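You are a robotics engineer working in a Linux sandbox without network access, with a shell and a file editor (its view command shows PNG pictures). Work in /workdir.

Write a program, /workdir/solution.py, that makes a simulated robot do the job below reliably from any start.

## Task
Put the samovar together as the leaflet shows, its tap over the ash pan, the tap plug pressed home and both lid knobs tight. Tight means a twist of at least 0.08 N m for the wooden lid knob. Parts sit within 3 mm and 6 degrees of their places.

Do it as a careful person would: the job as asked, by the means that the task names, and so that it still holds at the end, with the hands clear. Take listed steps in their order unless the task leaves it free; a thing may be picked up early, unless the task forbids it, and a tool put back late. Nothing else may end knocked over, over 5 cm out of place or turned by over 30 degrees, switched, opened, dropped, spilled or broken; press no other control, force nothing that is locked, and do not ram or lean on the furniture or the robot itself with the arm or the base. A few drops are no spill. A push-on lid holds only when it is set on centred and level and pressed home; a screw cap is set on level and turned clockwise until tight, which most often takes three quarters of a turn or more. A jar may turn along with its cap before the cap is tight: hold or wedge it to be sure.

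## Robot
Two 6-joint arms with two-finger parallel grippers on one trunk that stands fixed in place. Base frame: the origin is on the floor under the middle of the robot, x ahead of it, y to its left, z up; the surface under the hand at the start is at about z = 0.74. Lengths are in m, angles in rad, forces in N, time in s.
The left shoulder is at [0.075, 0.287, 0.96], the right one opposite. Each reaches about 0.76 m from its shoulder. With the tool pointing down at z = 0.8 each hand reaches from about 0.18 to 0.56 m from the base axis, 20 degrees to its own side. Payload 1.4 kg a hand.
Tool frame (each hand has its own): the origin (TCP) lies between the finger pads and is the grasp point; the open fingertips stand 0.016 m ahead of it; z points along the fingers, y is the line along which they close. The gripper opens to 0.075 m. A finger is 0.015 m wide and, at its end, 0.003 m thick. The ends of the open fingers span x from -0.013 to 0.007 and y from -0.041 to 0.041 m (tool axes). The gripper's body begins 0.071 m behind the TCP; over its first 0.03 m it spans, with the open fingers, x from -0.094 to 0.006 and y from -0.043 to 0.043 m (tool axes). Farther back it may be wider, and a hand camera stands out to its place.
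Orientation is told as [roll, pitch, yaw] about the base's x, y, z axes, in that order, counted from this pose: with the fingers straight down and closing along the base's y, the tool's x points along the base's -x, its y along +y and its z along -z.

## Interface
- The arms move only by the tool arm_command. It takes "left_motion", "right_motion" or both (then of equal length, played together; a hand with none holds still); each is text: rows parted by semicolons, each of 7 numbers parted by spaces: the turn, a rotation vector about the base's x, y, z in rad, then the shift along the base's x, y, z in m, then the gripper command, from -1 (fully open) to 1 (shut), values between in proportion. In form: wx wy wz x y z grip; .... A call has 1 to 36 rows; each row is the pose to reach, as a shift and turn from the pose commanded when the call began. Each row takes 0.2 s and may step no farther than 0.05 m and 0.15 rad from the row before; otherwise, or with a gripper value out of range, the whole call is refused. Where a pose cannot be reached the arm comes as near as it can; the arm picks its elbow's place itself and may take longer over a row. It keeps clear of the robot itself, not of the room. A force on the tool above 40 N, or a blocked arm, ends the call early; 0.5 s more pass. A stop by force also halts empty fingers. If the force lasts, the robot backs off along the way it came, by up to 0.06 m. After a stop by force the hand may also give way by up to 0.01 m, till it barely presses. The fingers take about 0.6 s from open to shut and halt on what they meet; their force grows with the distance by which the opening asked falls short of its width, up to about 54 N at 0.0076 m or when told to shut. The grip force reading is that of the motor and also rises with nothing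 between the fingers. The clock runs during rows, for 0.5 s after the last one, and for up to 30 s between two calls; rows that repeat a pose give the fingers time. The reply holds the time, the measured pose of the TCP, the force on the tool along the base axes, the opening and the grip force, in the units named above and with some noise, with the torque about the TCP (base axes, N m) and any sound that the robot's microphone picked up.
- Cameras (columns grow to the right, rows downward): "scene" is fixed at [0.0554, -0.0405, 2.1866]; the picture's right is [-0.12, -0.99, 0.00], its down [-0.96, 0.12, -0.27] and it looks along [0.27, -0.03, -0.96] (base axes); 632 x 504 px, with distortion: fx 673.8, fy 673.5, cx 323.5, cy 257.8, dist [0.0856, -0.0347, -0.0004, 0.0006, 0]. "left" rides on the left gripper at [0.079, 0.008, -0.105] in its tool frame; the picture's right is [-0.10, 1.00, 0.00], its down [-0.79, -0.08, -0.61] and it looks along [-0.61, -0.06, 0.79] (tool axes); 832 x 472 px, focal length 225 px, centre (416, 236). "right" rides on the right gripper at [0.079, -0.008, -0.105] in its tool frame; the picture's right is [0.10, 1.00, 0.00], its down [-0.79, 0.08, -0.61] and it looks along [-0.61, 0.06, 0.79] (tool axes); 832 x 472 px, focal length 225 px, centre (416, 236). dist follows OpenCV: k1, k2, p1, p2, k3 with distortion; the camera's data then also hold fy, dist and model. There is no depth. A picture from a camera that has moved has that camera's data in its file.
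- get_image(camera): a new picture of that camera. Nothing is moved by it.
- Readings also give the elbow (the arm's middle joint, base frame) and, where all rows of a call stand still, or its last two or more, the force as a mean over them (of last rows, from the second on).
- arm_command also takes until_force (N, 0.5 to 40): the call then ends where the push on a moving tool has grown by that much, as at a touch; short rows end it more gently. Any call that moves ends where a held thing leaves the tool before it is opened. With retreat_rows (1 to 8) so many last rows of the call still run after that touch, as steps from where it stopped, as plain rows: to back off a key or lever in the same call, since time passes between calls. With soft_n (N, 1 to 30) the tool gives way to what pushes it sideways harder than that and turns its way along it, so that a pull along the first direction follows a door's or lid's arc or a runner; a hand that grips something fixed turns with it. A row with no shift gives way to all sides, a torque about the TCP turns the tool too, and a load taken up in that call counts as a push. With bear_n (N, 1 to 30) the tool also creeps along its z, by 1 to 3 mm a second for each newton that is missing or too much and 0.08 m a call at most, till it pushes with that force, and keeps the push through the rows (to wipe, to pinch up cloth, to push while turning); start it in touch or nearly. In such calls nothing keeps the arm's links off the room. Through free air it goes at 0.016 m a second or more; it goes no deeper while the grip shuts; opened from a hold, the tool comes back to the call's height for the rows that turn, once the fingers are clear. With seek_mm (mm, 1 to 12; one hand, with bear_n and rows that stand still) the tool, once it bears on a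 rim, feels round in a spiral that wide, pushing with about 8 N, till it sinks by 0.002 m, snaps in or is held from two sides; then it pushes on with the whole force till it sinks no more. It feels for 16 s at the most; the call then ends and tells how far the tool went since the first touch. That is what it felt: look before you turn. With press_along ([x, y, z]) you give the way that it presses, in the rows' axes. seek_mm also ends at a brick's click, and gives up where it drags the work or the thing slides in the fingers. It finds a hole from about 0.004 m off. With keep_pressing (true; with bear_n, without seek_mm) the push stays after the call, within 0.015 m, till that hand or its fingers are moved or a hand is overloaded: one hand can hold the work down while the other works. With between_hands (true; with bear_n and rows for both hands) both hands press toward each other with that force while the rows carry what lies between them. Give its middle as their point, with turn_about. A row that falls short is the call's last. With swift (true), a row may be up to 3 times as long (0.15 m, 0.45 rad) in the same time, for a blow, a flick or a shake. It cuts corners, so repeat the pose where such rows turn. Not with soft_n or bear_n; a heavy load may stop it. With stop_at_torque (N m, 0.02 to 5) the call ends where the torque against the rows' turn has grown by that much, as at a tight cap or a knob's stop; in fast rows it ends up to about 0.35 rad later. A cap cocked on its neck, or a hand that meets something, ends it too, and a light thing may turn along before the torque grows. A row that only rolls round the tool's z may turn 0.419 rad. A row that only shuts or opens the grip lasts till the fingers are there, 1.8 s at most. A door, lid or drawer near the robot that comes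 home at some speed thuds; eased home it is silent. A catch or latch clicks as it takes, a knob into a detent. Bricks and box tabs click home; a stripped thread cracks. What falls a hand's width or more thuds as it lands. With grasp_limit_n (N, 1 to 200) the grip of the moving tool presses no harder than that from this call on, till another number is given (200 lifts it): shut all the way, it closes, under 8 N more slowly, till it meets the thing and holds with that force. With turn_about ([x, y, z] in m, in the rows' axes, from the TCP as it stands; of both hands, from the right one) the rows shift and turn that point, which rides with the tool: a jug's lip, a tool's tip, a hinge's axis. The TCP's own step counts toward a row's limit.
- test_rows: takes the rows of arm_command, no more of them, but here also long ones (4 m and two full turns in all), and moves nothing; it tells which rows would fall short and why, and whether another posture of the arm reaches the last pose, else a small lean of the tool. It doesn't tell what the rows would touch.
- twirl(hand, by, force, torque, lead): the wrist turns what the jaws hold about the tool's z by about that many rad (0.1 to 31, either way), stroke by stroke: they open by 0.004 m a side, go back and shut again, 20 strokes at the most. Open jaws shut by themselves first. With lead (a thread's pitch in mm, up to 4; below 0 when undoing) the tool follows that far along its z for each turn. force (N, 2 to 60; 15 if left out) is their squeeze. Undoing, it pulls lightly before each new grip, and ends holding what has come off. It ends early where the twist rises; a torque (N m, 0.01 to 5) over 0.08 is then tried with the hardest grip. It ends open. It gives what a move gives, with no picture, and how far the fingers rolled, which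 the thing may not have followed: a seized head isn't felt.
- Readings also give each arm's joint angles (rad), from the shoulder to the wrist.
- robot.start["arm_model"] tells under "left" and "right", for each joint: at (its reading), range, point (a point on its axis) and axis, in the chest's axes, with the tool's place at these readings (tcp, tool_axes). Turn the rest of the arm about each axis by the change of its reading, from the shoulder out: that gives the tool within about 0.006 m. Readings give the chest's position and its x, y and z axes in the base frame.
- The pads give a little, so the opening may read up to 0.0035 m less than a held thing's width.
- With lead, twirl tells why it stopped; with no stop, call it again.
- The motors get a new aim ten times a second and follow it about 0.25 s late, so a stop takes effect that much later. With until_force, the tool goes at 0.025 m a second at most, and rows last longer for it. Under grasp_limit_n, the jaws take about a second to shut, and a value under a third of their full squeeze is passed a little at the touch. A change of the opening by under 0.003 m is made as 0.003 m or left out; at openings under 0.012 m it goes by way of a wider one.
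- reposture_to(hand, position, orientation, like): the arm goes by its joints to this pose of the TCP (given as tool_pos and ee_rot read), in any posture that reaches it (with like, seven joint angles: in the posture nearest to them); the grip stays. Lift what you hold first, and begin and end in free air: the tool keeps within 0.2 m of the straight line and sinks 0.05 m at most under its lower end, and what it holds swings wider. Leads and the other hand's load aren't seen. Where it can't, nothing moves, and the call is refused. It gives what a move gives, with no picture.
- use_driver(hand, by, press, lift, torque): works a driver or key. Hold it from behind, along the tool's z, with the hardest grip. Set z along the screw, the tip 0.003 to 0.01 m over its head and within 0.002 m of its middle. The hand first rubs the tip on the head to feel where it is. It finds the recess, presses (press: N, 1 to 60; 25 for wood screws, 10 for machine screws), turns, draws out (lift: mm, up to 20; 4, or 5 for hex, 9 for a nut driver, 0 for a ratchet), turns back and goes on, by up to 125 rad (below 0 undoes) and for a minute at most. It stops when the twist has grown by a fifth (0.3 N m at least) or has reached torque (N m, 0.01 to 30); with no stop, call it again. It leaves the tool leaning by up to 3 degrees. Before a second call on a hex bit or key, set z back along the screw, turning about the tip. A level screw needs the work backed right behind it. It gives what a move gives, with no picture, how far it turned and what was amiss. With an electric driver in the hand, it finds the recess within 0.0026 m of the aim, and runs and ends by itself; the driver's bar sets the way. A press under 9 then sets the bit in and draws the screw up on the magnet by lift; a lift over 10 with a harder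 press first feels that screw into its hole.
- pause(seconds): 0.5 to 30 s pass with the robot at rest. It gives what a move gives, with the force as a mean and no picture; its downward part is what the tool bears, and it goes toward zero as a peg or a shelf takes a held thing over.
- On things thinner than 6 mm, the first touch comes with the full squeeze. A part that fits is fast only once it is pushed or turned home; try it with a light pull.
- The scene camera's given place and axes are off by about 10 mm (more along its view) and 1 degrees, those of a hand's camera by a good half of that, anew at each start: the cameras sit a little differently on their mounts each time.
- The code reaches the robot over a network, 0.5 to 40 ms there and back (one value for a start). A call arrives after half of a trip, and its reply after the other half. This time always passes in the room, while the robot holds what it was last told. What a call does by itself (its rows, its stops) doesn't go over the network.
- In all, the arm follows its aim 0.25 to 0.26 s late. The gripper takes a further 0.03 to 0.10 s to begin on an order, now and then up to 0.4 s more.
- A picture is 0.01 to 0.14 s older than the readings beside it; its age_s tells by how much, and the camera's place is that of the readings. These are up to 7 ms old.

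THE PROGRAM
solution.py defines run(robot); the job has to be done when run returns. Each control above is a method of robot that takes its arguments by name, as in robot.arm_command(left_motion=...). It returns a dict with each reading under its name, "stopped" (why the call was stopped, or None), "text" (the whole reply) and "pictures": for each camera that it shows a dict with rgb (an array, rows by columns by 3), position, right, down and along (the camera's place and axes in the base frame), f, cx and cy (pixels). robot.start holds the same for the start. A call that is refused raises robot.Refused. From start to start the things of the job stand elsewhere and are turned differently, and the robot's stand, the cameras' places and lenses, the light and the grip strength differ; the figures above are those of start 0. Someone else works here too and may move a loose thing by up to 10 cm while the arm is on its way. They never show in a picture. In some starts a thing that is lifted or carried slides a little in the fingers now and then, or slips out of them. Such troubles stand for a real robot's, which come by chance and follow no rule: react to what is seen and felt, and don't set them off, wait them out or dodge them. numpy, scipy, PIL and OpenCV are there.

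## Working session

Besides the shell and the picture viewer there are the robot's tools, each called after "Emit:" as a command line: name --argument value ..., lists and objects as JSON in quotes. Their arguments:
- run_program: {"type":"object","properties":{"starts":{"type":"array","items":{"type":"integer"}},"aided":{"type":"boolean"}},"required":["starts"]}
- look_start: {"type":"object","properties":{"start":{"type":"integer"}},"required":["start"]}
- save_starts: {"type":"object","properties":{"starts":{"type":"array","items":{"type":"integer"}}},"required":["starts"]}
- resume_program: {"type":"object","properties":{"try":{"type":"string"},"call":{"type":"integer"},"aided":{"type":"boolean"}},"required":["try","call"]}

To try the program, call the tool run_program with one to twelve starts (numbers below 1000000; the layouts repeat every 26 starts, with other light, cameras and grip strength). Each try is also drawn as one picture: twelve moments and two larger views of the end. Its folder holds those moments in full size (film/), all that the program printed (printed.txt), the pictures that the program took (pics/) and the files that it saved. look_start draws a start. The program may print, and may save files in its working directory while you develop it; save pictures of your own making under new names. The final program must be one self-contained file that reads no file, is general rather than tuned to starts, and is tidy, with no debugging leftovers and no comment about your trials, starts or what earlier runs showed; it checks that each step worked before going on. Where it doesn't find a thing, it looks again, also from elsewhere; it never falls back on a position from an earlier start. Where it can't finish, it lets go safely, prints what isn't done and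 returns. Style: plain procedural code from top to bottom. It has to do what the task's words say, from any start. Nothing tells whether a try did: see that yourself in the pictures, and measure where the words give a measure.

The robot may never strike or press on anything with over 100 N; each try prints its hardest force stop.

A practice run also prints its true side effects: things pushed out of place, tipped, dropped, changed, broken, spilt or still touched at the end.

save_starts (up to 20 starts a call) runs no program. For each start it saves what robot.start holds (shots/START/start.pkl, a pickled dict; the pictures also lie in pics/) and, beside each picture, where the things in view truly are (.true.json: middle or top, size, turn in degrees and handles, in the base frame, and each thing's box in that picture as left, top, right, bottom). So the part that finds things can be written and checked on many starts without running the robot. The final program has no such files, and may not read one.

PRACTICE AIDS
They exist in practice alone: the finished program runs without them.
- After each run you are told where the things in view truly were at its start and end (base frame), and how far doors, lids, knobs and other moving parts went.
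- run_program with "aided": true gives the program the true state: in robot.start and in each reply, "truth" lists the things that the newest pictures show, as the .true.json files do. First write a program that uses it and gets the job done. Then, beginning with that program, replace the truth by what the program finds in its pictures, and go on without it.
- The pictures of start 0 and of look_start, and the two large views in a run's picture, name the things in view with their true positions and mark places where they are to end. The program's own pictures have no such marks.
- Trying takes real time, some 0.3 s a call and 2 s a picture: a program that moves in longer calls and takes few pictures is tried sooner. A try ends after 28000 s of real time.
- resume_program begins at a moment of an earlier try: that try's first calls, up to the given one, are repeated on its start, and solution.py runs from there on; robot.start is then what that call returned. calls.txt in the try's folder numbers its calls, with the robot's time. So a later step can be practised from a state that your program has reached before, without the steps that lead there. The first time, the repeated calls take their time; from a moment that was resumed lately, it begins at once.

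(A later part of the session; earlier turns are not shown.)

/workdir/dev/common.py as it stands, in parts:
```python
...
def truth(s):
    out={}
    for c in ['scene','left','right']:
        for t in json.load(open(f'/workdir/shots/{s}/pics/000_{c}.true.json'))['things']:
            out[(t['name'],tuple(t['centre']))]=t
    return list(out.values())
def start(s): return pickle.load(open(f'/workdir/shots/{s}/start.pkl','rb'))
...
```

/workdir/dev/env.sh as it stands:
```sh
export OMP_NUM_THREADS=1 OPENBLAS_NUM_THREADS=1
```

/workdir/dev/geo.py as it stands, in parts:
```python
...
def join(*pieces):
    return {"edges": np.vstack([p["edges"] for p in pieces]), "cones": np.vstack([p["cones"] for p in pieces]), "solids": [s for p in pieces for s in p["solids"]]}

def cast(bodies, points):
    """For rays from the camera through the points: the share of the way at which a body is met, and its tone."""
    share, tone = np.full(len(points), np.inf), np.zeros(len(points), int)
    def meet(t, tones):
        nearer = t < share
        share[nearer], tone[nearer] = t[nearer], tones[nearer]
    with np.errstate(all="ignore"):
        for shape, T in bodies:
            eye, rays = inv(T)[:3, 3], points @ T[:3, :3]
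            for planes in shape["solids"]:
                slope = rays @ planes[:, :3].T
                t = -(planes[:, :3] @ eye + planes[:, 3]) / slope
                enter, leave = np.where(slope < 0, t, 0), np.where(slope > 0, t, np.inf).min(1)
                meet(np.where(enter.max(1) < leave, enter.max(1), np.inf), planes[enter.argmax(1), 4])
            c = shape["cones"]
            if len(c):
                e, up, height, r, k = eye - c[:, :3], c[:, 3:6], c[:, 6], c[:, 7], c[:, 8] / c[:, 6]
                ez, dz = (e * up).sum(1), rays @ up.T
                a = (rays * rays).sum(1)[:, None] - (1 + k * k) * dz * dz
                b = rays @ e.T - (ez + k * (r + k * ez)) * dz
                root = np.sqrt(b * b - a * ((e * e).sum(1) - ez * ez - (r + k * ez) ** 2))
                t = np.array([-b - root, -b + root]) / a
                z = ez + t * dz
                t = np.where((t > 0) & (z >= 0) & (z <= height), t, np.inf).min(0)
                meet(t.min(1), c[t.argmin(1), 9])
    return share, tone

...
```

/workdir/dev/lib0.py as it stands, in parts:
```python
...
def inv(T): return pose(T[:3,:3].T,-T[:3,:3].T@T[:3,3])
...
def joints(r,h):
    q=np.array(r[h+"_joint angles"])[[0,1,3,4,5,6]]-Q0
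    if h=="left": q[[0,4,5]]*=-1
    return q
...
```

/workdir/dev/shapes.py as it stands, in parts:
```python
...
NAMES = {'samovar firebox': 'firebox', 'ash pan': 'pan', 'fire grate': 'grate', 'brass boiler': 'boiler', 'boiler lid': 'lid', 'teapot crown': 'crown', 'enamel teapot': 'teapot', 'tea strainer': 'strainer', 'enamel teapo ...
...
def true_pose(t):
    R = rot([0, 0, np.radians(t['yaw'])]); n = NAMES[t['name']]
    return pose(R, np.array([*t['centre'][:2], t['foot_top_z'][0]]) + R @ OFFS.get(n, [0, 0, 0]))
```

View /tmp/a.png

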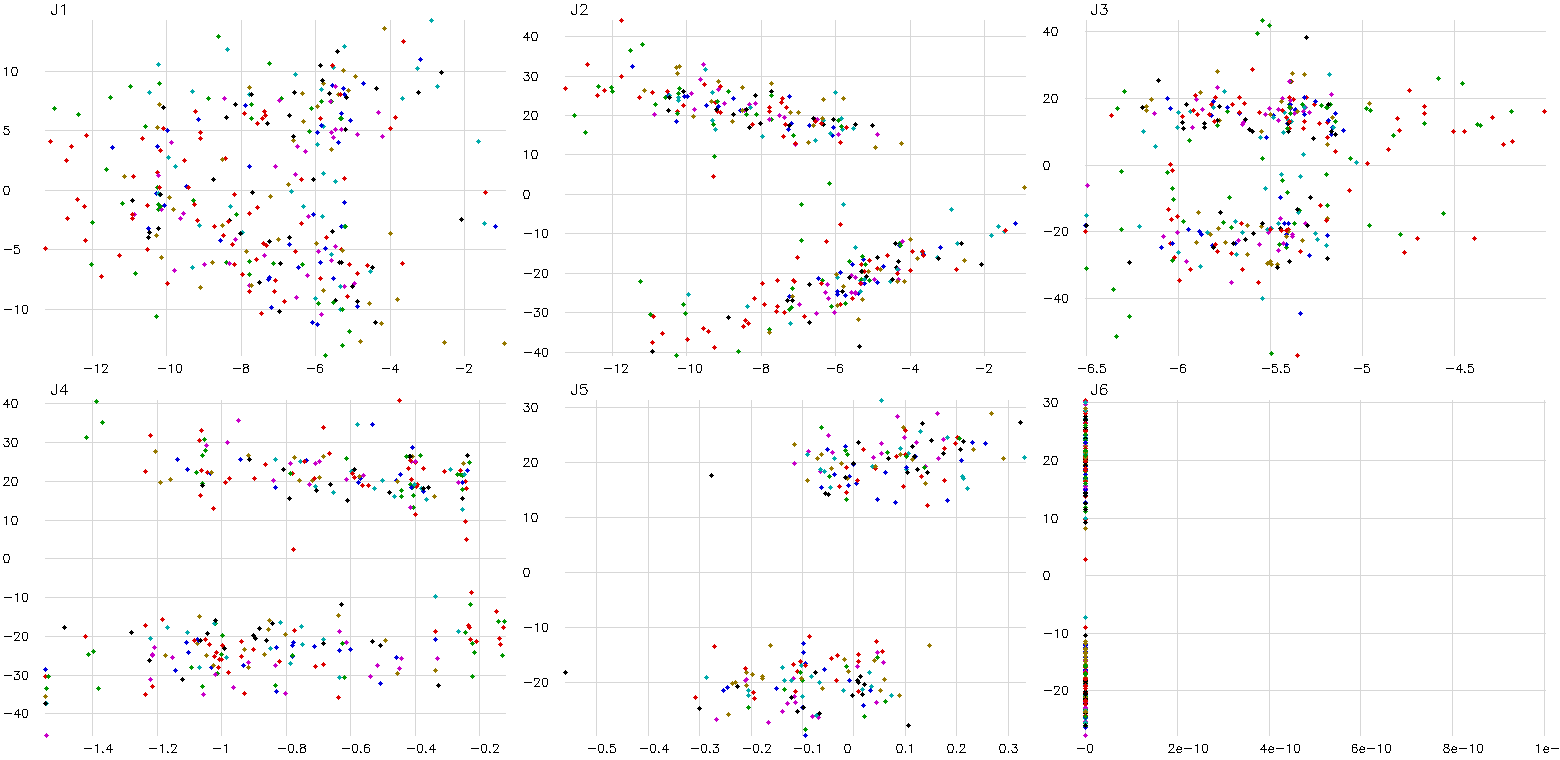

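```bash
mkdir -p /workdir/dev/src; cd /workdir/dev/src; cat > a_base.py <<'E'
"""Puts the samovar together, guided by the two hand cameras.

Outline models of the parts are fitted to the pictures. A Kalman filter turns these
fits into the places of the parts and the errors of the arms' readings. Moves are
planned in joint space and lead each joint by its friction.
"""
from itertools import product
from types import SimpleNamespace

import cv2
import numpy as np
from numpy.linalg import inv, norm
from scipy.spatial import ConvexHull
from scipy.spatial.transform import Rotation

TABLE = 0.74
SIDE = {"left": 1, "right": -1}
OTHER = {"left": "right", "right": "left"}
S = SimpleNamespace()  # all that is known of the robot and the parts; filled by begin()


class Trouble(Exception):
    """A step did not work out."""


# ---------------------------------------------------------------- poses

def unit(v):
    return v / np.maximum(norm(v, axis=-1, keepdims=True), 1e-12)


def wrap(angle, period=2 * np.pi):
    return (angle + period / 2) % period - period / 2


def rot(v):
    v = np.array(v, float)
    return Rotation.from_rotvec(v.reshape(-1, 3)).as_matrix().reshape(*v.shape, 3)


def rvec(R):
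    return Rotation.from_matrix(R[..., :3, :3]).as_rotvec()


def pose(R, p=(0, 0, 0)):
    T = np.zeros(np.broadcast_shapes(np.shape(R)[:-2], np.shape(p)[:-1]) + (4, 4))
    T[..., :3, :3], T[..., :3, 3], T[..., 3, 3] = R, p, 1
    return T


def shift(x=0.0, y=0.0, z=0.0):
    return pose(np.eye(3), np.stack(np.broadcast_arrays(x, y, z), -1))


def spin(angle, axis=(0, 0, 1)):
    return pose(rot(np.multiply.outer(angle, axis)))


def twist(x):
    return pose(rot(x[3:]), x[:3])


def yaw_of(T):
    return np.arctan2(T[..., 1, 0] - T[..., 0, 1], T[..., 0, 0] + T[..., 1, 1])


def tilt_of(T):
    return np.arccos(np.clip(T[..., 2, 2], -1, 1))


def upright(T):
    return shift(*T[:3, 3]) @ spin(yaw_of(T))


def apply(T, points):
    return points @ np.swapaxes(T[..., :3, :3], -1, -2) + T[..., None, :3, 3]


def adjoint(T):
    """Takes a small shift and turn from the axes of T to those that T is given in."""
    R = T[:3, :3]
    return np.block([[R, np.cross(T[:3, 3], R.T).T], [np.zeros((3, 3)), R]])


# ---------------------------------------------------------------- the arms' build

PIVOTS = np.array([[.06, 0, .96], [.08, 0, .96], [.08, 0, 1.224], [.325, 0, 1.284], [.399, 0, 1.284], [.399, 0, 1.284]])
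AXES = np.array([[0, 0, 1.], [0, 1, 0], [0, 1, 0], [0, 1, 0], [0, 0, -1], [1, 0, 0]])
FLANGE = pose([[0, 0, 1], [0, 1, 0], [-1, 0, 0]], [.5653, 0, 1.24])
LOWEST = np.array([-2.58, -1.536, -1.25, -1.536, -1.536, -2.059])
HIGHEST = np.array([2.58, 2.059, 1.483, 1.536, 1.536, 2.059])
DOWN = np.diag([-1., 1, -1, 1])


def links(hand, q):
    """How each of the six links is displaced from the posture in which all angles are zero."""
    R = rot(q[..., None] * AXES)
    turns = pose(R, PIVOTS - (R @ PIVOTS[:, :, None])[..., 0])
    chain = [shift(y=0.3 * SIDE[hand])]
    for j in range(6):
        chain.append(chain[-1] @ turns[..., j, :, :])
    return chain[1:]


def forward(hand, q):
    return links(hand, q)[5] @ FLANGE


def jacobian(hand, q, point):
    """Shift of a point that rides with the tool, and turn of the tool, for a turn of each joint."""
    chain = np.array(links(hand, q))
    axes = (chain[:, :3, :3] @ AXES[:, :, None])[..., 0]
    return np.c_[np.cross(axes, point - apply(chain, PIVOTS[:, None])[:, 0]), axes].T


def inverse(hand, T):
    """Joint angles for tool poses; the elbow comes out past its range where a pose is too far."""
    w = T[..., :3, 3] - .1663 * T[..., :3, 2] - .044 * T[..., :3, 0] - [.06, .3 * SIDE[hand], .96]
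    q1 = np.arctan2(w[..., 1], w[..., 0])
    T = spin(-q1) @ T
    pitch, q5 = np.arctan2(-T[..., 2, 2], T[..., 0, 2]), -np.arcsin(np.clip(T[..., 1, 2], -1, 1))
    out, up = np.hypot(w[..., 0], w[..., 1]) - .02 - .074 * np.cos(pitch), w[..., 2] + .074 * np.sin(pitch)
    a, b, d = .264, np.hypot(.245, .06), np.hypot(out, up)
    q2 = np.arctan2(out, up) - np.arccos(np.clip((a * a + d * d - b * b) / (2 * a * d), -1, 1))
    q3 = np.arcsin(np.clip((a * a + b * b - d * d) / (2 * a * b), -1, 1)) + np.arctan2(.06, .245)
    T = spin(q5) @ spin(-pitch, (0, 1, 0)) @ T
    return np.stack([q1, q2, q3, pitch - q2 - q3, q5, np.arctan2(T[..., 2, 1], T[..., 1, 1])], -1)


def leeway(q):
    return np.minimum(q - LOWEST, HIGHEST - q).min(-1)


def finger_section(side, opening, z):
    """The corners of a finger's cross section, z mm ahead of the TCP."""
    levels = [-70, -52, -13.4, 1.1, 15.5]
    back, thick = np.interp(z, levels, [-94, -52, -26, -17, -5]), np.interp(z, levels, [24.3, 23.3, 6.7, 4.2, 2.2])
    return np.array([(x, side * (500 * opening + y), z) for x in (7, back / 2, back) for y in (0, thick)]) / 1000


def hand_pieces(opening):
    """Convex pieces of the gripper in the tool's axes."""
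    spans = [(15.5, 1.1), (1.1, -13.4), (-13.4, -52), (-52, -70)]
    fingers = [np.vstack([finger_section(side, opening, z) for z in span]) for side in (-1, 1) for span in spans]
    body = [product((-94, 8), (-43, 43), (-64, -87)), product((-74, -14), (-30, 30), (-87, -200))]
    return fingers + [np.array(list(corners)) / 1000 for corners in body]


E
cat > b_shapes.py <<'E'
# ---------------------------------------------------------------- the parts' shapes (mm)

# Mean and spread of each tone in lightness, redness and yellowness.
PALETTE = {
    "table": (5.04, -.30, .05, .22, .05, .04), "mirror": (4.65, -.24, .05, .30, .09, .05),
    "steel": (5.25, -.07, .00, .35, .06, .06), "grey": (4.75, -.06, .04, .40, .10, .08),
    "iron": (4.40, .00, .05, .25, .08, .06), "black": (4.00, -.04, .01, .30, .14, .11),
    "brass": (4.65, .19, .60, .28, .13, .15), "bronze": (4.15, .28, .55, .30, .20, .16),
    "blue": (4.80, -.52, -.32, .28, .13, .10), "navy": (4.25, -.52, -.33, .30, .15, .12),
    "brown": (4.50, .21, .19, .28, .12, .07), "wood": (4.90, .23, .33, .25, .09, .08)}
TONE = {name: i for i, name in enumerate(PALETTE)}
TINT, TINT_SPREAD = np.hsplit(np.float32(list(PALETTE.values())), 2)


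def stations(length):
    count = int(np.clip(length / 0.0013, 1, 28 + length / 0.005))
    return (np.arange(count) + 0.5) / count


def lathe(outline, at=(0, 0, 0), axis=(0, 0, 1)):
    """A turned shape from words: tones and radius,height pairs, with ~ at a soft corner.

    A row of its edges holds a point, the edge's run there, both faces' normals and whether it is sharp.
    """
    corners, sharp, tones = [], [], []
    for word in outline.split():
        if word in TONE:
            tone = TONE[word]
        else:
            corners.append([float(v) / 1000 for v in word.rstrip("~").split(",")])
            sharp.append(not word.endswith("~"))
            tones.append(tone)
    at, up = np.array(at) / 1000, unit(np.array(axis, float))
    spoke = unit(np.cross([0.31, 0.95, 0.02], up))
    runs = np.diff(corners, axis=0)
    faces = unit(runs[:, ::-1] * [1, -1])
    edges, cones = [], []
    for i, (r, z) in enumerate(corners):
        if r > 0:
            out = rot(np.outer(2 * np.pi * stations(2 * np.pi * r), up)) @ spoke
            a, b = faces[max(i - 1, 0)], faces[min(i, len(faces) - 1)]
            edges.append(np.c_[at + r * out + z * up, np.cross(up, out) * 2 * np.pi * r / len(out),
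                               a[0] * out + a[1] * up, b[0] * out + b[1] * up, np.full(len(out), sharp[i])])
    out, before, after = (rot(np.outer((np.arange(60) + d) * np.pi / 30, up)) @ spoke for d in (0, -0.5, 0.5))
    for (r, z), (dr, dz), n, tone in zip(corners, runs, faces, tones[1:]):
        cones.append([*(at + z * up), *(up if dz >= 0 else -up), max(abs(dz), 2e-5), r, dr, tone])
        along = stations(np.hypot(dr, dz)) if abs(dz) > max(0.0005, 0.2 * abs(dr)) else []
        edges += [np.c_[at + (r + s * dr) * out + (z + s * dz) * up, (dr * out + dz * up) / len(along),
                        n[0] * before + n[1] * up, n[0] * after + n[1] * up, np.zeros(60)] for s in along]
    return SimpleNamespace(edges=np.vstack(edges), cones=np.array(cones), solids=[])


def rod(tone, a, b, r):
    return lathe(f"{tone} {r},0~ {r},{norm(np.subtract(b, a))}~", a, np.subtract(b, a))


def solid(top, side, corners):
    """A convex shape, with one tone on top and one on its sides."""
    hull = ConvexHull(np.array(list(corners)) / 1000)
    seams = {tuple(sorted(np.delete(hull.simplices[i], k))): [i, j]
             for i, row in enumerate(hull.neighbors) for k, j in enumerate(row)}
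    edges = []
    for ends, faces in seams.items():
        (a, b), (n, m) = hull.points[list(ends)], hull.equations[faces, :3]
        along = stations(norm(b - a)) if n @ m < 0.999 else []
        edges += [[*(a + s * (b - a)), *((b - a) / len(along)), *n, *m, n @ m < 0.5] for s in along]
    planes = np.unique(hull.equations.round(7), axis=0)
    tones = np.where(planes[:, 2] > 0.5, TONE[top], TONE[side])
    return SimpleNamespace(edges=np.array(edges), cones=np.zeros((0, 10)), solids=[np.c_[planes, tones]])


def box(top, side, xs, ys, zs):
    return solid(top, side, product(xs, ys, zs))


def shape(pieces, bulk, blob, period=0.0):
    """Joins pieces. bulk: rounded boxes (radius, top, x, y, half x, half y) for keeping clear.

    blob: tone, radius and height of the patch that it makes from afar. period: the turn after which
    it looks the same, or 0 if it is round. The front, with slot, handle and tap, is at -y.
    """
    edges = np.vstack([p.edges for p in pieces])
    _, sparse = np.unique((edges[:, :3] / 0.02).round(), axis=0, return_index=True)
    height = edges[:, 2].max()
    return SimpleNamespace(
        edges=edges, cones=np.vstack([p.cones for p in pieces]), solids=[s for p in pieces for s in p.solids],
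        points=edges[sparse, :3], middle=np.array([[0, 0, height / 2]]), height=height,
        radius=norm(edges[:, :3] - [0, 0, height / 2], axis=1).max(),
        bulk=np.array([(*b, 0, 0, 0, 0)[:6] for b in bulk]) / 1000, blob=blob, period=period)


SHAPES = {
    "lid": shape(
        [lathe("brass 62,0~ 62,7~ 69.1,8 69.1,9.9~ 26.9,10.5 26.9,22 22.9,22 bronze 22.9,8"),
         *[lathe("steel 2.3,10 2.3,16.2~ 0,16.2", (x, 0, 0)) for x in (-56, 56)]],
        [(69, 11), (27, 22), (3, 17, -56), (3, 17, 56)], ("brass", 69, 10), np.pi),
    "firebox": shape(
        [box("iron", "iron", (-60, 60), (-60, 60), (10.5, 44)), box("black", "black", (-33, 33), (-60.1, -55), (15, 38.5)),
         lathe("iron 34.2,44 34.2,56 steel 30.3,56 iron 30.3,44.1 20.6,44.1 black 0,44.1")],
        [(6, 44, 0, 0, 55, 55), (34, 56)], ("iron", 66, 38), 2 * np.pi),
    "teapot": shape(
        [lathe("navy 24,0 24,8~ blue 31.3,13~ 40.5,20~ 44.3,27~ 44.7,35~ 44.1,43~ 42.3,50~ 37.6,57~ 26.8,65.6 26.8,77 "
               "23.6,77 navy 23.6,65 black 40,40~ 0,8"),
         rod("black", (-38, 0, 58), (-63.5, 0, 60.6), 4), rod("black", (-71.5, 0, 53.6), (-72, 0, 36), 4),
         rod("black", (-44, 0, 28), (-61.5, 0, 29), 4), rod("blue", (44, 0, 31.7), (55, 0, 38.3), 6.8),
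         rod("blue", (60, 0, 42), (63, 0, 57), 5.1), rod("blue", (68, 0, 63.3), (76, 0, 68), 4)],
        [(45, 56), (35, 63), (27, 77), (6, 65, -55, 0, 16), (6, 72, 62, 0, 11)], ("blue", 45, 40), 2 * np.pi),
    "boiler": shape(
        [lathe("bronze 40,0 40,22.4 brass 68,51.3 68,134.7 64.5,134.7 bronze 64.5,54~ 38,28~ 22,28~"),
         lathe("grey 22,28~ 22,172 steel 17.4,172 black 17.4,60~ 0,60"),
         lathe("bronze 0,44.8 10.8,44.8 10.8,67.4 brass 5.9,67.4 bronze 5.9,50~ 0,50", (0, -93.8, 0)),
         rod("brass", (0, -68, 58.5), (0, -82.8, 58.5), 5), rod("brass", (0, -104.8, 58.5), (0, -117, 52.3), 4),
         rod("brass", (0, -116, 52), (0, -117.3, 42), 4),
         *[rod("brown", (x, -15, 112.3), (x, 15, 112.3), 6.2) for x in (-94.8, 94.8)],
         *[rod("brass", (s * 64, y, 108.2), (s * 91.8, y, 112.3), 2.7) for s in (-1, 1) for y in (-24.8, 24.8)]],
        [(69, 135), (22, 172), (9, 119, 0, 0, 92, 19), (11, 68, 0, -97, 0, 16)], ("brass", 70, 90), 2 * np.pi),
    "pan": shape(
        [box("steel", "grey", (-30, 30), (-36, 60), (1, 2)), box("steel", "grey", (-30.7, 30.7), (58.4, 60.8), (1, 19.6)),
         *[box("steel", "grey", (s * 28.3, s * 30.7), (-37, 60.8), (1, 19.6)) for s in (-1, 1)],
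         box("steel", "grey", (-30.7, 30.7), (-36.5, -34.1), (1, 19.6)),
         box("steel", "grey", (-35.6, 35.6), (-40.1, -37.2), (0, 24)),
         box("brown", "brown", (-8.5, 8.5), (-60.2, -40.1), (7.5, 19.2))],
        [(5, 20, 0, 11, 26, 45), (3, 24, 0, -38.5, 33), (5, 19, 0, -50, 4, 6)], ("steel", 44, 12), 2 * np.pi),
    "grate": shape([lathe("black 28,0 28,5 iron 5.8,5 black 5.8,21 iron 0,21")], [(28, 5), (6, 21)], ("iron", 28, 5)),
    "cap": shape([lathe("navy 17,0 17,6~ blue 26.6,6.5 26.6,9.7~ 6.7,16 black 6.7,27.8 iron 5.5,29~ 0,29")],
                 [(27, 13), (7, 29)], ("blue", 27, 12)),
    "block": shape([lathe("wood 22,0 22,16 6.2,16 black 6.2,4~")], [(22, 16)], ("wood", 22, 14)),
    "crown": shape([lathe("mirror 25.4,0 25.4,22~ 30,24.4 30,38 steel 26.8,38 grey 26.8,28~ steel 18.7,28 mirror 18.7,25~")],
                   [(30, 38)], ("steel", 30, 34)),
    "strainer": shape([lathe("mirror 21.5,0 21.5,30~ 27.6,32.4 27.6,33 steel 19.5,33 grey 19.5,2~ 0,2")],
                      [(28, 33)], ("steel", 28, 33)),
    "plug": shape(
        [lathe("brass 0,0 5.3,0 5.3,23.7 0,23.7"),
         solid("brass", "brass", [(s * x, y, z) for s in (-1, 1) for y in (-2.75, 2.75)
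                                  for x, z in ((5.9, 26), (13, 36.3), (13, 39.3), (1.8, 50))])],
        [(6, 24), (3, 50, 0, 0, 10)], ("brass", 11, 32), np.pi),
    "knob 1": shape([lathe("brown 0,0 8.5,0 11.9,13.3~ 11.9,19 9.2,22~ 0,22")], [(12, 22)], ("brown", 13, 15))}
SHAPES["knob 2"] = SHAPES["knob 1"]


E
cat > c_filter.py <<'E'
# ---------------------------------------------------------------- the estimate of arms and parts

# How far each arm may be from its readings: its base, joint zeros, play and sag, its camera's
# mount, and a drift that changes with the posture.
ARM_DOUBT = {"base": [.008, .008, .006, .012, .012, .015], "zero": [.01, .02, .015, .055, .035, .035],
             "play": [.0013] * 6, "sag": [0, .001, .001, .008, .008, 0],
             "drift": [.001, .001, .001, .0035, .0035, .0035], "mount": [.0004] * 3 + [.003] * 3}
KEYS = [*product(SIDE, ARM_DOUBT), *SHAPES]
SLOT = {key: slice(6 * i, 6 * i + 6) for i, key in enumerate(KEYS)}
PLAY = np.array([.003, .001, .0004, .0017, .0035, .004])
LINK_MASSES = [(1, 1.3, [.08, 0, 1.09]), (2, .9, [.2, 0, 1.28]), (3, .45, [.39, 0, 1.33]), (5, 1.1, [.47, 0, 1.284])]


def own_weight(hand, q):
    """The torques with which the joints hold up the arm."""
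    chain = links(hand, q)
    return sum(9.81 * mass * jacobian(hand, q, apply(chain[k], np.array([at]))[0])[2] * (np.arange(6) <= k)
               for k, mass, at in LINK_MASSES)


def joint_error(arm):
    zero, play, sag = (S.x[SLOT[arm.hand, kind]] for kind in ("zero", "play", "sag"))
    return zero + (play - PLAY) * arm.strain + sag * arm.torque


def tool_at(arm, q):
    """Where the tool truly is when the joints read q."""
    return twist(S.x[SLOT[arm.hand, "base"]]) @ forward(arm.hand, q + joint_error(arm)) @ twist(S.x[SLOT[arm.hand, "drift"]])


def joints_for(hand, T):
    """What the joints read when the tool truly is at T."""
    bare = inv(twist(S.x[SLOT[hand, "base"]])) @ T @ inv(twist(S.x[SLOT[hand, "drift"]]))
    return inverse(hand, bare) - joint_error(S.arm[hand])


def tool_frame(arm):
    """The tool's pose, and how it shifts and turns with the filter's state."""
    T, J = tool_at(arm, arm.q), np.zeros((6, len(S.x)))
    screws = jacobian(arm.hand, arm.q + joint_error(arm), np.zeros(3))
    for kind, block in zip(ARM_DOUBT, [np.eye(6), screws, screws * arm.strain, screws * arm.torque, adjoint(T)]):
        J[:, SLOT[arm.hand, kind]] = block
    return T, J


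def camera_frame(arm):
    T, J = tool_frame(arm)
    T = T @ S.mount[arm.hand] @ twist(S.x[SLOT[arm.hand, "mount"]])
    J[:, SLOT[arm.hand, "mount"]] = adjoint(T)
    return T, J


def frame(name):
    """The same for the table, a hand or a part. Each part rides on one of these, its parent."""
    if name == "table":
        return np.eye(4), np.zeros((6, len(S.x)))
    if name in SIDE:
        return tool_frame(S.arm[name])
    T, J = frame(S.parent[name])
    T = T @ S.offset[name]
    J[:, SLOT[name]] = adjoint(T)
    return T, J


def where(name):
    if name in SIDE:
        return tool_at(S.arm[name], S.arm[name].q)
    return np.eye(4) if name == "table" else where(S.parent[name]) @ S.offset[name]


def rides_on(name, carrier):
    return name == carrier or name in S.parent and rides_on(S.parent[name], carrier)


def doubt(key, spread):
    S.P[SLOT[key], SLOT[key]] += np.diag(np.square(spread))


def declare(name, parent, offset, spread):
    """Starts afresh with a part."""
    S.parent[name], S.offset[name] = parent, offset
    S.P[SLOT[name]] = S.P[:, SLOT[name]] = 0
    doubt(name, spread)


def hand_over(name, parent):
    """From now on the part rides on another parent."""
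    (T, J), (parent_T, parent_J) = frame(name), frame(parent)
    F = np.eye(len(S.x))
    F[SLOT[name]] = adjoint(inv(T)) @ (J - parent_J)
    S.P = F @ S.P @ F.T
    S.parent[name], S.offset[name] = parent, inv(parent_T) @ T


def let_drift(hand, change):
    keep, slot = np.exp(-change), SLOT[hand, "drift"]
    S.x[slot] *= keep
    S.P[slot] *= keep
    S.P[:, slot] *= keep
    doubt((hand, "drift"), np.multiply(ARM_DOUBT["drift"], np.sqrt(1 - keep ** 2)))


def expect(view, name):
    """A part's pose in a camera's axes, the covariance of that in its own axes, and its link to the state."""
    (T, J), (C, camera_J) = frame(name), camera_frame(view.arm)
    link = adjoint(inv(T)) @ (J - camera_J)
    return inv(C) @ T, link @ S.P @ link.T + 1e-10 * np.eye(6), link


def absorb(link, spread, fitted):
    """Updates the filter with a fit, which moved a part from where it was expected."""
    gain = S.P @ link.T @ inv(spread)
    S.x += gain @ fitted.move
    S.P -= gain @ (spread - fitted.spread) @ gain.T
    S.P = (S.P + S.P.T) / 2
    for name in S.parent:
        S.offset[name] = S.offset[name] @ twist(S.x[SLOT[name]])
    for name in SHAPES:
        S.x[SLOT[name]] = 0


E
cat > d_vision.py <<'E'
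# ---------------------------------------------------------------- fitting outlines to pictures

FOCAL, CENTRE = 224.9, np.array([415.5, 235.5])
OPPONENT = np.float32([[.333, .333, .333], [1.5, -1.5, 0], [.4, .4, -.8]]).T
FINGER_OUTLINES = {
    -1: [(-44, -23.5, -62.5), (7, -24, -62.3), (7.2, -23.8, -54.6), (7.3, -6.5, -13.5), (6.9, -1.9, 13.6), (5.4, 0, 15),
         (-4.8, 0, 15.1), (-17.6, 0, 1.1), (-49.3, 0, -45.9)],
    1: [(-39.5, 0, -36.5), (-17.6, 0, 1.1), (-4.7, 0, 15.3), (5.7, 0, 14.7), (6.7, 2.1, 13.9), (7.1, 6.8, -13.4),
        (7.1, 21.3, -47.9), (6.1, 23.1, -51.8), (4.6, 24.3, -69.3), (-32, 24.5, -69.1)]}


def project(p):
    return p[..., :2] / np.maximum(p[..., 2:], 1e-3) * FOCAL + CENTRE


def rays(uv):
    return np.concatenate([(uv - CENTRE) / FOCAL, np.ones_like(uv[..., :1])], -1)


def sample(image, uv):
    if uv.size == 0:
        return np.zeros(uv.shape[:-1] + image.shape[2:], image.dtype)
    values = cv2.remap(image, np.float32(uv).reshape(len(uv), -1, 2), None, cv2.INTER_LINEAR, borderMode=cv2.BORDER_REPLICATE)
    return values.reshape(uv.shape[:-1] + image.shape[2:])


def in_sight(view, uv):
    return sample(view.clear, uv) == 255


def cast(bodies, points):
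    """For rays from the camera through the points: the share of the way at which a body is met, and its tone."""
    shares, tones = [np.full(len(points), 1e9)], [np.zeros(len(points))]
    for form, T in bodies:
        eye, ways = inv(T)[:3, 3], points @ T[:3, :3]
        for planes in form.solids:
            slope = ways @ planes[:, :3].T + 1e-12
            t = -(planes[:, :3] @ eye + planes[:, 3]) / slope
            enter, leave = np.where(slope < 0, t, 0), np.where(slope > 0, t, np.inf).min(1)
            shares.append(np.where(enter.max(1) < leave, enter.max(1), np.inf))
            tones.append(planes[enter.argmax(1), 4])
        if len(form.cones):
            e, up = eye - form.cones[:, :3], form.cones[:, 3:6]
            height, r, flare, tone = form.cones[:, 6:].T
            k, ez, dz = flare / height, (e * up).sum(1), ways @ up.T
            a = (ways * ways).sum(1)[:, None] - (1 + k * k) * dz * dz
            b = ways @ e.T - (ez + k * (r + k * ez)) * dz
            square = b * b - a * ((e * e).sum(1) - ez * ez - (r + k * ez) ** 2)
            t = (np.multiply.outer([-1, 1], np.sqrt(np.abs(square))) - b) / a
            z = ez + t * dz
            t = np.where((square > 0) & (t > 0) & (z >= 0) & (z <= height), t, np.inf).min(0)
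            shares.append(t.min(1))
            tones.append(tone[t.argmin(1)])
    return np.min(shares, 0), np.array(tones, int)[np.argmin(shares, 0), np.arange(len(points))]


def neighbours(view, name, T):
    """The known parts that may show before or behind a part at T, all in the camera's axes."""
    from_world = inv(camera_frame(view.arm)[0])
    middle = apply(T, SHAPES[name].middle)[0]
    bodies = []
    for other in S.parent:
        form, U = SHAPES[other], from_world @ where(other)
        at = apply(U, form.middle)[0]
        if other != name and norm(unit(at) - unit(middle)) < form.radius / norm(at) + SHAPES[name].radius / norm(middle):
            bodies.append((form, U))
    return bodies


def edge_pixels(edges, T):
    """Pixel, normal and length in the picture of each piece of edge."""
    uv = project(apply(T, edges[:, :3]))
    run = project(apply(T, edges[:, :3] + edges[:, 3:6])) - uv
    return uv, unit(run[:, ::-1] * [1, -1]), norm(run, axis=1)


def outline(view, form, T, others):
    """The edges of a shape at T that should show, the colour step across each, and its weight."""
    edges, bodies = form.edges, [(form, T), *others]
    sight = edges[:, :3] - inv(T)[:3, 3]
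    a, b = (np.einsum("ij,ij->i", sight, edges[:, k:k + 3]) < 0 for k in (6, 9))
    edges = edges[np.where(edges[:, 12] > 0, a | b, a != b)]
    points = apply(T, edges[:, :3] + 0.0004 * unit(edges[:, 6:9] + edges[:, 9:12]))
    shown = in_sight(view, project(points))
    edges = edges[shown][cast(bodies, points[shown])[0] > 1]
    uv, normal, length = edge_pixels(edges, T)
    step = np.subtract(*np.split(TINT[cast(bodies, rays(np.r_[uv + .8 * normal, uv - .8 * normal]))[1]], 2))
    return edges, step, np.minimum(length, 2.5) * np.where(step.any(1), 1, 0.4)


def pixel_motion(points, T):
    """How points of a body move in the picture for a small shift and turn in its own axes."""
    p = apply(T, points)
    slope = FOCAL / p[:, 2, None, None] * (T[:2, :3] - (p[:, :2] / p[:, 2:])[:, :, None] * T[2, :3])
    return np.concatenate([slope, np.cross(points[:, None], slope)], 2)


def edge_strength(difference, level, step):
    """Size of colour differences, and how far each is an edge with the step that is expected."""
    slope = difference / (level + 30) @ OPPONENT
    size = np.sqrt(np.einsum("...i,...i", slope, slope)) + 1e-6
    agrees = 1 / (1 + np.exp(-8 * (slope @ np.float32(step[:, :, None]))[..., 0] / size))
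    return size, agrees * np.maximum(size - 0.02, 0) / (size + 0.08)


def edge_offsets(view, uv, normal, step, reach):
    """How far along its normal each edge is seen, and how surely."""
    s = np.arange(-np.ceil(2.5 * reach + 2.5), np.ceil(2.5 * reach + 3.5))
    at = uv[:, None] + s[:, None] * normal[:, None]
    colours = sample(view.fine, at)
    size, strength = edge_strength(colours[:, 2:] - colours[:, :-2], sample(view.soft, at[:, 1:-1]), step)
    a, b, c = size[:, :-2], size[:, 1:-1], size[:, 2:]
    offset = s[2:-2] + np.clip(0.5 * (c - a) / np.maximum(2 * b - a - c, 1e-9), -.5, .5)
    weight = ((b > a) & (b >= c)) * strength[:, 1:-1] ** 2 * np.exp(-.5 * (offset / reach) ** 2)
    total = weight.sum(1)
    return (weight * offset).sum(1) / (total + 1e-12), total / (total + .15)


def best_move(view, edges, step, weight, T, moves, penalty):
    """Of many moves of an outline, the one that lays it best on the picture's edges."""
    some = np.searchsorted(np.cumsum(weight), (np.arange(90) + .5) / 90 * weight.sum())
    uv, normal, _ = edge_pixels(edges[some], T)
    at = uv[:, None] + np.swapaxes(pixel_motion(edges[some, :3], T) @ moves.T, 1, 2)
    ahead, behind = (sample(view.fine, at + d * normal[:, None]) for d in (1.6, -1.6))
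    return moves[np.argmax(edge_strength((ahead - behind) / 2, (ahead + behind) / 2, step[some])[1].mean(0) - penalty)]


def fit(view, edges_at, T, spread):
    """Moves an outline, expected at T with this covariance, onto the picture. None if too little of it shows."""
    edges, step, weight = edges_at(T)
    if weight.sum() < 20:
        return None
    centre = np.average(edges[:, :3], 0, weight)
    motion = pixel_motion(centre[None], T)[0]
    variances, axes = np.linalg.eigh(motion @ spread @ motion.T)
    move = np.zeros(6)
    if variances[1] > 1:
        counts = np.minimum(np.ceil(2 * np.sqrt(variances)), 18).astype(int)
        grid = np.array(list(product(*[np.linspace(-3.3, 3.3, 2 * n + 1) for n in counts])))
        grid = grid[norm(grid, axis=1) < 3.5]
        moves = grid / np.sqrt(variances) @ axes.T @ motion @ spread
        move = best_move(view, edges, step, weight, T, moves, 0.004 * (grid ** 2).sum(1))
    lever = adjoint(shift(*centre))
    floor = lever @ np.diag([0.0002 + 0.001 * norm(T[:3, 3])] * 3 + [0.004] * 3) ** 2 @ lever.T
    for reaches in (2.2, 1.8, 1.4), (1.2, 1.0, 0.9, 0.9):
        edges, step, weight = edges_at(T @ twist(move))
        for reach in reaches:
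            uv, normal, _ = edge_pixels(edges, T @ twist(move))
            offset, sure = edge_offsets(view, uv, normal, step, reach)
            J = np.einsum("ij,ijk->ik", normal, pixel_motion(edges[:, :3], T @ twist(move)))
            weighted = J.T * sure * weight / 2.5
            soften = inv(np.eye(6) + weighted @ J @ floor)
            after = inv(soften @ weighted @ J + inv(spread))
            move = after @ soften @ weighted @ (offset + J @ move)
    return SimpleNamespace(move=move, spread=after, T=T @ twist(move), size=weight.sum(),
                           score=sure @ weight / (weight.sum() + 5), surprise=np.sqrt(move @ inv(spread) @ move))


def fit_part(view, name, T, spread):
    others = neighbours(view, name, T)
    return fit(view, lambda U: outline(view, SHAPES[name], U, others), T, spread)


def likeness(view, uv, tones):
    """How well the colours at these pixels go with these tones, from 0 to 1."""
    miss = (np.log(sample(view.fine, uv) * view.gain + 30) @ OPPONENT - TINT[tones]) / TINT_SPREAD[tones]
    return 1 / (1 + (np.einsum("...i,...i", miss, miss) / 7) ** 3)


def colour_match(view, name, T):
    """How well the colours go with a part at T, and the share of it that shows."""
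    form = SHAPES[name]
    corners = project(apply(T, form.points))
    uv = corners.min(0) + np.ptp(corners, axis=0) * np.mgrid[-.1:1.1:24j, -.1:1.1:24j].reshape(2, -1).T
    depth, tones = cast([(form, T)], rays(uv))
    shown = (depth < cast(neighbours(view, name, T), rays(uv))[0]) & in_sight(view, uv)
    return likeness(view, uv, tones) @ shown / max(shown.sum(), 1), shown.sum() / max((depth < 9).sum(), 1)


def clear_of_hands(hand, opening, others=()):
    """The pixels of a hand's camera that neither its own gripper nor other convex pieces cover."""
    clear = np.full((472, 832), 255, np.uint8)
    for piece in [*(apply(inv(S.mount[hand]), p) for p in hand_pieces(opening)), *others]:
        if piece[:, 2].max() > 0.01:
            corners = project(np.c_[piece[:, :2], np.maximum(piece[:, 2], 0.01)])
            cv2.fillConvexPoly(clear, cv2.convexHull(np.int32(corners.round())), 0)
    return cv2.erode(clear, np.ones((7, 7)), borderValue=0)


def make_view(hand, rgb):
    """A picture together with the arm's readings and with the gains that make the table its usual green."""
    fine = cv2.GaussianBlur(np.float32(rgb), (0, 0), 0.7)
    view = SimpleNamespace(arm=S.arm[hand], fine=fine, soft=cv2.GaussianBlur(fine, (0, 0), 3))
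    if hand not in S.mount:
        S.mount[hand] = find_mount(view)
    from_world = inv(camera_frame(view.arm)[0])
    other = [apply(from_world @ where(OTHER[hand]), p) for p in hand_pieces(S.arm[OTHER[hand]].opening)]
    view.clear = clear_of_hands(hand, view.arm.opening, other)
    uv = project(apply(from_world, np.mgrid[.28:.62:30j, -.45:.5:80j, TABLE:TABLE:1j].reshape(3, -1).T))
    colours = sample(fine, uv[in_sight(view, uv)])
    if hand in S.gain:
        colours = colours[np.abs(np.log(colours * S.gain[hand] + 30) @ OPPONENT - TINT[0])[:, 1:].max(1) < 0.12]
    if len(colours) > 50:
        S.gain[hand] = np.float32([115, 145, 120]) / np.median(colours, 0)
    view.gain = S.gain.get(hand, 1)
    return view


def find_mount(view):
    """The camera's pose on its hand, from the outline of the fingers."""
    side = SIDE[view.arm.hand]
    lines = [(np.array(line) / 1000 + [0, s * view.arm.opening / 2, 0])[::side] * [1, side, 1]
             for s, line in FINGER_OUTLINES.items()]
    edges = np.array([[*(a + s * (b - a)), *unit(b - a) / 1000]
                      for line in lines for a, b in zip(line, line[1:]) for s in stations(norm(b - a))])
    step, weight = np.tile([1, 0, 0], (len(edges), 1)), np.full(len(edges), 2)
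    T = inv(shift(.079, .0075 * side, -.1045) @ spin(np.pi / 2 + .0975 * side) @ spin(-.659, (1, 0, 0)))
    moves = np.pad(np.mgrid[-8:9, -6:7, -8:9].reshape(3, -1).T, ((0, 0), (0, 3)))
    for pitch in 0.002, 0.0007:
        T = T @ twist(best_move(view, edges, step, weight, T, moves * pitch, 0))
    for _ in range(3):
        T = fit(view, lambda _: (edges, step, weight), T, np.diag([.002] * 3 + [.008] * 3) ** 2).T
    return inv(T)


def track(view, names=None):
    """Fits known parts in a picture, the surest first, and updates the filter. Tells of each in sight if it is there."""
    eye = camera_frame(view.arm)[0][:3, 3]
    seen = {}
    for name in sorted(names or S.parent, key=lambda n: norm(where(n)[:3, 3] - eye) / min(SHAPES[n].radius, 0.05)):
        T, spread, link = expect(view, name)
        fitted = fit_part(view, name, T, spread) if norm(T[:3, 3]) < 0.7 else None
        if fitted:
            colour, share = colour_match(view, name, fitted.T)
            seen[name] = fitted.score > 0.3 and colour > 0.45 and fitted.surprise < 6
            note("track", name, seen[name], fitted.score, colour, share, fitted.size, fitted.surprise, fitted.move * 1000)  # DEV
            if seen[name]:
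                absorb(link, spread, fitted)
    return seen


E
cat > e_find.py <<'E'
# ---------------------------------------------------------------- finding the parts

GRID = np.mgrid[0.14:0.88:0.003, -0.68:0.72:0.003].transpose(1, 2, 0)


def standing(across, turn):
    """The doubt about a part that stands flat on something."""
    return [across, across, 0.0002, 0.002, 0.002, turn]


def disc_sum(image, radius):
    reach = int(radius / 3)
    return cv2.filter2D(image, -1, np.float32(np.hypot(*np.mgrid[-reach:reach + 1, -reach:reach + 1]) <= radius / 3))


def blobs(views, tone, radius, height):
    """Places on the table with a patch of this tone and size, the likeliest first."""
    total, weight = np.zeros((2, *GRID.shape[:2]), np.float32)
    for view in views:
        p = apply(inv(camera_frame(view.arm)[0]), np.insert(GRID, 2, TABLE + height / 1000, 2))
        uv = project(p)
        sharpness = in_sight(view, uv) / np.maximum(np.einsum("...i,...i", p, p), 0.08) ** 2
        total += sharpness * likeness(view, uv, TONE[tone])
        weight += sharpness
    patch = total / (weight + 0.5)
    inner, outer = (disc_sum(patch, r) for r in (radius, 1.35 * radius + 6))
    score = (inner - 0.8 * (outer - inner)) / (np.pi * radius ** 2 / 9)
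    peaks = (score == cv2.dilate(score, np.ones((11, 11)))) & (score > 0.12)
    return GRID[peaks][np.argsort(-score[peaks])]


def gap_to(name, points):
    """How far points are from the bulk of a part."""
    p = apply(inv(where(name)), points)[..., None, :]
    bulk = SHAPES[name].bulk
    aside = norm(np.maximum(np.abs(p[..., :2] - bulk[:, 2:4]) - bulk[:, 4:], 0), axis=-1) - bulk[:, 0]
    above = np.maximum(p[..., 2] - bulk[:, 1], -p[..., 2])
    return (np.hypot(np.maximum(aside, 0), np.maximum(above, 0)) + np.minimum(np.maximum(aside, above), 0)).min(-1)


def best_turn(name, fits):
    """The turn about its own axis with which a part goes best with these pictures and poses."""
    form = SHAPES[name]
    turns = np.arange(0, form.period, np.pi / 2 if name == "firebox" else form.period / 72)
    evidence = np.zeros(len(turns))
    for view, T in fits:
        others = neighbours(view, name, T)
        for i, U in enumerate(T @ spin(turns)):
            edges, step, weight = outline(view, form, U, others)
            uv, normal, _ = edge_pixels(edges, U)
            evidence[i] += (edge_offsets(view, uv, normal, step, 1.0)[1] - np.where(step.any(1), 0.25, 0.1)) @ weight
    note("turn", name, turns[evidence.argmax()], np.sort(evidence[(evidence >= np.roll(evidence, 1)) & (evidence >= np.roll(evidence, -1))] - evidence.max())[::-1][1:4])  # DEV
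    return wrap(turns[evidence.argmax()], form.period)


def examine(views, name, T, spread):
    """Fits a part near T in the pictures that show that place best. Gives a score, the pose and the fits."""
    cameras = [camera_frame(view.arm)[0] for view in views]
    worth = np.array([colour_match(view, name, inv(C) @ T)[1] ** 2 / max(norm((C - T)[:3, 3]), 0.25)
                      for view, C in zip(views, cameras)])
    scores, fits = [], []
    for i in np.argsort(-worth)[:5]:
        if worth[i] > max(0.8, 0.5 * worth.max()):
            declare(name, "table", T, spread)
            fitted = fit_part(views[i], name, *expect(views[i], name)[:2])
            del S.parent[name]
            if fitted:
                scores.append(fitted.score * colour_match(views[i], name, fitted.T)[0])
                fits.append((views[i], fitted.T))
                if scores[-1] == max(scores):
                    found = cameras[i] @ fitted.T
                    T = shift(*found[:2, 3], T[2, 3]) @ spin(yaw_of(found @ inv(T))) @ pose(T[:3, :3])
    return np.mean(scores or 0), T, fits


def find(views, name, least=0.25):
    """Searches pictures for a part that stands on the table, and declares it if it is there."""
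    form = SHAPES[name]
    S.parent.pop(name, None)
    places = [xy for xy in blobs(views, *form.blob)
              if all(gap_to(other, np.array([[*xy, TABLE + 0.003]]))[0] > 0.005 for other in S.parent)]
    found = []
    for xy in places[:3]:
        cornered = name in ("firebox", "pan")
        score, T, fits = examine(views, name, shift(*xy, TABLE), standing(0.004 + form.radius / 12, 0.001))
        if cornered and fits:
            turns = np.arange(0, np.pi / 2 if name == "firebox" else 2 * np.pi, np.pi / 12)
            tries = [examine([fits[0][0]], name, U, standing(0.008, 0.1)) for U in shift(*xy, TABLE) @ spin(turns)]
            score, T, fits = examine(views, name, max(tries, key=lambda t: t[0])[1], standing(0.004, 0.05))
        if form.period and name != "pan" and score > least / 2:
            score, T, fits = examine(views, name, T @ spin(best_turn(name, fits)), standing(0.004, 0.05))
        note("find", name, xy, T[:2, 3], score, len(fits))  # DEV
        found.append((score, T))
    score, T = max(found, key=lambda f: f[0], default=(0, None))
    if score > least:
        declare(name, "table", T, standing(0.004, 0.05 if form.period else 0.001))
    return score > least


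E
cd ..; cat > off1.py <<'E'
import sys,time,pickle,glob
src=''.join(open(f).read() for f in sorted(glob.glob('/workdir/dev/src/[a-e]_*.py')))
exec(src)
np.set_printoptions(precision=3,suppress=True,linewidth=170)
VERB=len(sys.argv)>2
def note(*a):
    if VERB and a[0] in sys.argv[2]: print(*[('%.2f'%x if isinstance(x,(float,np.floating)) else x) for x in a])
from common import truth,start,mosaic
import shapes as old, lib0
def arm_of(h,r,cmd=None):
    q=lib0.joints(r,h);return SimpleNamespace(hand=h,q=q,opening=r[h+'_gripper_width'],torque=own_weight(h,q),strain=np.zeros(6) if cmd is None else np.clip((inverse(h,cmd)-q)/[.005,.02,.012,.015,.015,.015],-1,1))
for s in sys.argv[1].split(','):
    L=pickle.load(open(f'../runs/008_start{s}/log.pkl','rb'));st=start(s);t0=time.time()
    S.x=np.zeros(6*len(KEYS));S.P=np.zeros((len(S.x),)*2);S.parent={};S.offset={};S.mount={};S.gain={}
    for h,k in product(SIDE,ARM_DOUBT): doubt((h,k),ARM_DOUBT[k])
    S.arm={h:arm_of(h,st) for h in SIDE};views=[make_view(h,st['pictures'][h]['rgb']) for h in SIDE]
    for l in L:
        if l[0]=='move': S.arm[l[1]]=arm_of(l[1],l[3],l[2])
        elif l[2]=='survey': views.append(make_view(l[1],l[3]['pictures'][l[1]]['rgb']))
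    del L
    K=pickle.load(open('hand.pkl','rb'))[3];print([((S.mount[h][:3,3]*[1,SIDE[h],1]-K[int(s),h][:3,3])*1000).round(1) for h in SIDE],time.time()-t0)
    for v in views:
        let_drift(v.arm.hand,9);note('track','---');track(v)
        for n in ('lid','grate','cap','block','teapot','firebox'):
            if n not in S.parent and find([v],n,.35):
                doubt(n,standing(.03,0));track(v,[n])
    print(list(S.parent),time.time()-t0);S.parent.clear()
    for n in SHAPES:
        if n!='plug': find(views,n)
    print(time.time()-t0)
    for t in truth(s):
        n=old.NAMES.get(t['name']);c=[m for m in S.parent if m.split()[0]==n]
        if c:
            T=old.true_pose(t);m=min(c,key=lambda m:norm((where(m)-T)[:3,3]));print(' ',m,((where(m)-T)[:2,3]*1000).round(),round(np.degrees(wrap(yaw_of(where(m))-yaw_of(T),SHAPES[m].period or 1e-9))),end=';')
        elif n and n!='plug': print(' MISSING',n,end=';')
    print()
E
. env.sh; python off1.py 2 find,turn | cut -c1-400
```

```text
[array([-0.1, -0.5,  0.6]), array([-0.3,  0.4,  0.6])] 0.4774034023284912
turn lid 0.04 [-11.7155 -11.8153 -12.0529]
find lid [ 0.521 -0.206] [ 0.5131 -0.1945] 0.63 1
find grate [0.398 0.226] [0.3989 0.2261] 0.56 1
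find grate [ 0.371 -0.239] [ 0.3711 -0.2425] 0.18 1
find grate [ 0.443 -0.557] [ 0.4377 -0.5612] 0.09 1
find cap [ 0.293 -0.365] [ 0.289  -0.3543] 0.29 1
find cap [ 0.518 -0.467] [ 0.5175 -0.5097] 0.37 1
find cap [ 0.449 -0.425] [ 0.4617 -0.3982] 0.24 1
find block [0.296 0.211] [0.297  0.2114] 0.46 1
find block [ 0.695 -0.296] [ 0.7085 -0.2972] 0.32 1
find block [ 0.674 -0.275] [ 0.7056 -0.2941] 0.35 1
turn teapot 2.53 [-7.7543 -7.937  -8.7054]
find teapot [ 0.449 -0.371] [ 0.4599 -0.4014] 0.00 0
find teapot [ 0.29  -0.311] [ 0.273  -0.2585] 0.01 1
find teapot [ 0.668 -0.434] [ 0.6966 -0.4195] 0.02 1
find firebox [0.14  0.079] [0.14  0.079] 0.00 0
find firebox [0.14  0.133] [0.14  0.133] 0.00 0
find firebox [0.527 0.055] [0.5321 0.012 ] 0.00 0
turn teapot 2.62 [-14.8521 -15.5488 -18.0076]
find teapot [ 0.473 -0.38 ] [ 0.4868 -0.3922] 0.53 1
turn teapot 2.62 [-17.1258 -17.7013 -18.5418]
find teapot [ 0.509 -0.413] [ 0.4869 -0.3922] 0.53 1
find teapot [ 0.314 -0.344] [ 0.2995 -0.3225] 0.01 1
find firebox [0.878 0.637] [0.8893 0.689 ] 0.09 1
find firebox [ 0.536 -0.02 ] [0.5396 0.0241] 0.00 0
find firebox [0.389 0.043] [0.3705 0.0316] 0.04 1
find firebox [0.527 0.058] [0.537  0.0253] 0.00 0
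find firebox [0.14  0.226] [0.1364 0.2262] 0.15 1
find firebox [0.14  0.175] [0.1354 0.1715] 0.10 1
turn firebox 3.14 []
find firebox [0.533 0.022] [0.5376 0.024 ] 0.72 1
find firebox [ 0.878 -0.008] [ 0.892  -0.0654] 0.04 1
find firebox [0.878 0.58 ] [0.8443 0.5784] 0.11 1
['lid', 'grate', 'cap', 'block', 'teapot', 'firebox'] 3.72357177734375
turn lid 0.13 [-58.4532 -59.3122 -59.3296]
find lid [ 0.5   -0.182] [ 0.4992 -0.1831] 0.66 5
turn lid 0.22 [-1.0259 -1.175  -8.7998]
find lid [0.671 0.412] [0.6839 0.4022] 0.21 5
turn firebox 3.14 []
find firebox [0.524 0.019] [0.5239 0.0241] 0.68 5
find firebox [ 0.269 -0.677] [ 0.2707 -0.6424] 0.05 1
turn firebox 0.00 [-43.2446]
find firebox [0.14  0.238] [0.1128 0.2055] 0.19 1
turn teapot 2.62 [-139.6934 -194.2011 -202.2267]
find teapot [ 0.47  -0.389] [ 0.4747 -0.3915] 0.54 5
find teapot [ 0.302 -0.368] [ 0.288  -0.4019] 0.01 5
find teapot [ 0.686 -0.413] [ 0.7154 -0.4058] 0.01 5
turn boiler 1.22 [-210.9983 -309.1562 -322.1644]
find boiler [0.605 0.397] [0.6445 0.4064] 0.58 5
find boiler [ 0.656 -0.68 ] [ 0.6518 -0.7013] 0.04 5
find boiler [ 0.239 -0.68 ] [ 0.2374 -0.6918] 0.02 1
find pan [0.377 0.076] [0.3691 0.0542] 0.54 5
find pan [ 0.659 -0.446] [ 0.6536 -0.4498] 0.16 5
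find pan [ 0.371 -0.212] [ 0.3791 -0.1956] 0.08 5
find grate [0.38  0.229] [0.3791 0.2305] 0.59 5
find grate [ 0.26 -0.68] [ 0.2378 -0.6867] 0.20 1
find grate [ 0.371 -0.68 ] [ 0.3386 -0.6885] 0.13 5
find cap [ 0.305 -0.374] [ 0.3031 -0.3749] 0.50 5
find cap [ 0.704 -0.398] [ 0.7075 -0.4014] 0.13 5
find block [0.278 0.208] [0.2764 0.2098] 0.51 5
find block [ 0.671 -0.221] [ 0.7147 -0.2383] 0.24 5
find block [ 0.674 -0.395] [ 0.6825 -0.3874] 0.08 5
find crown [ 0.362 -0.209] [ 0.3657 -0.2127] 0.21 5
find crown [ 0.266 -0.026] [ 0.264  -0.0277] 0.57 5
find crown [ 0.626 -0.422] [ 0.6335 -0.4135] 0.05 5
find strainer [ 0.362 -0.209] [ 0.362  -0.2105] 0.58 5
find strainer [ 0.626 -0.419] [ 0.6239 -0.4063] 0.17 5
find strainer [ 0.623 -0.263] [ 0.6248 -0.213 ] 0.18 5
find knob 1 [0.272 0.43 ] [0.2718 0.4288] 0.68 5
find knob 1 [0.224 0.103] [0.2238 0.102 ] 0.67 5
find knob 2 [0.224 0.103] [0.2238 0.102 ] 0.67 5
15.36540675163269
  firebox [-18. -10.] 0;  pan [-19.  -9.] -1;  grate [-18.  -8.] 0;  boiler [-14.  -9.] 0;  lid [-23. -13.] -1;  crown [-22. -10.] 0;  teapot [-24. -13.] -1;  strainer [-24. -11.] 0;  cap [-26. -11.] 0;  knob 2 [-20.  -7.] 0;  knob 1 [-17.  -6.] 0;  block [-20.  -7.] 0;
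```

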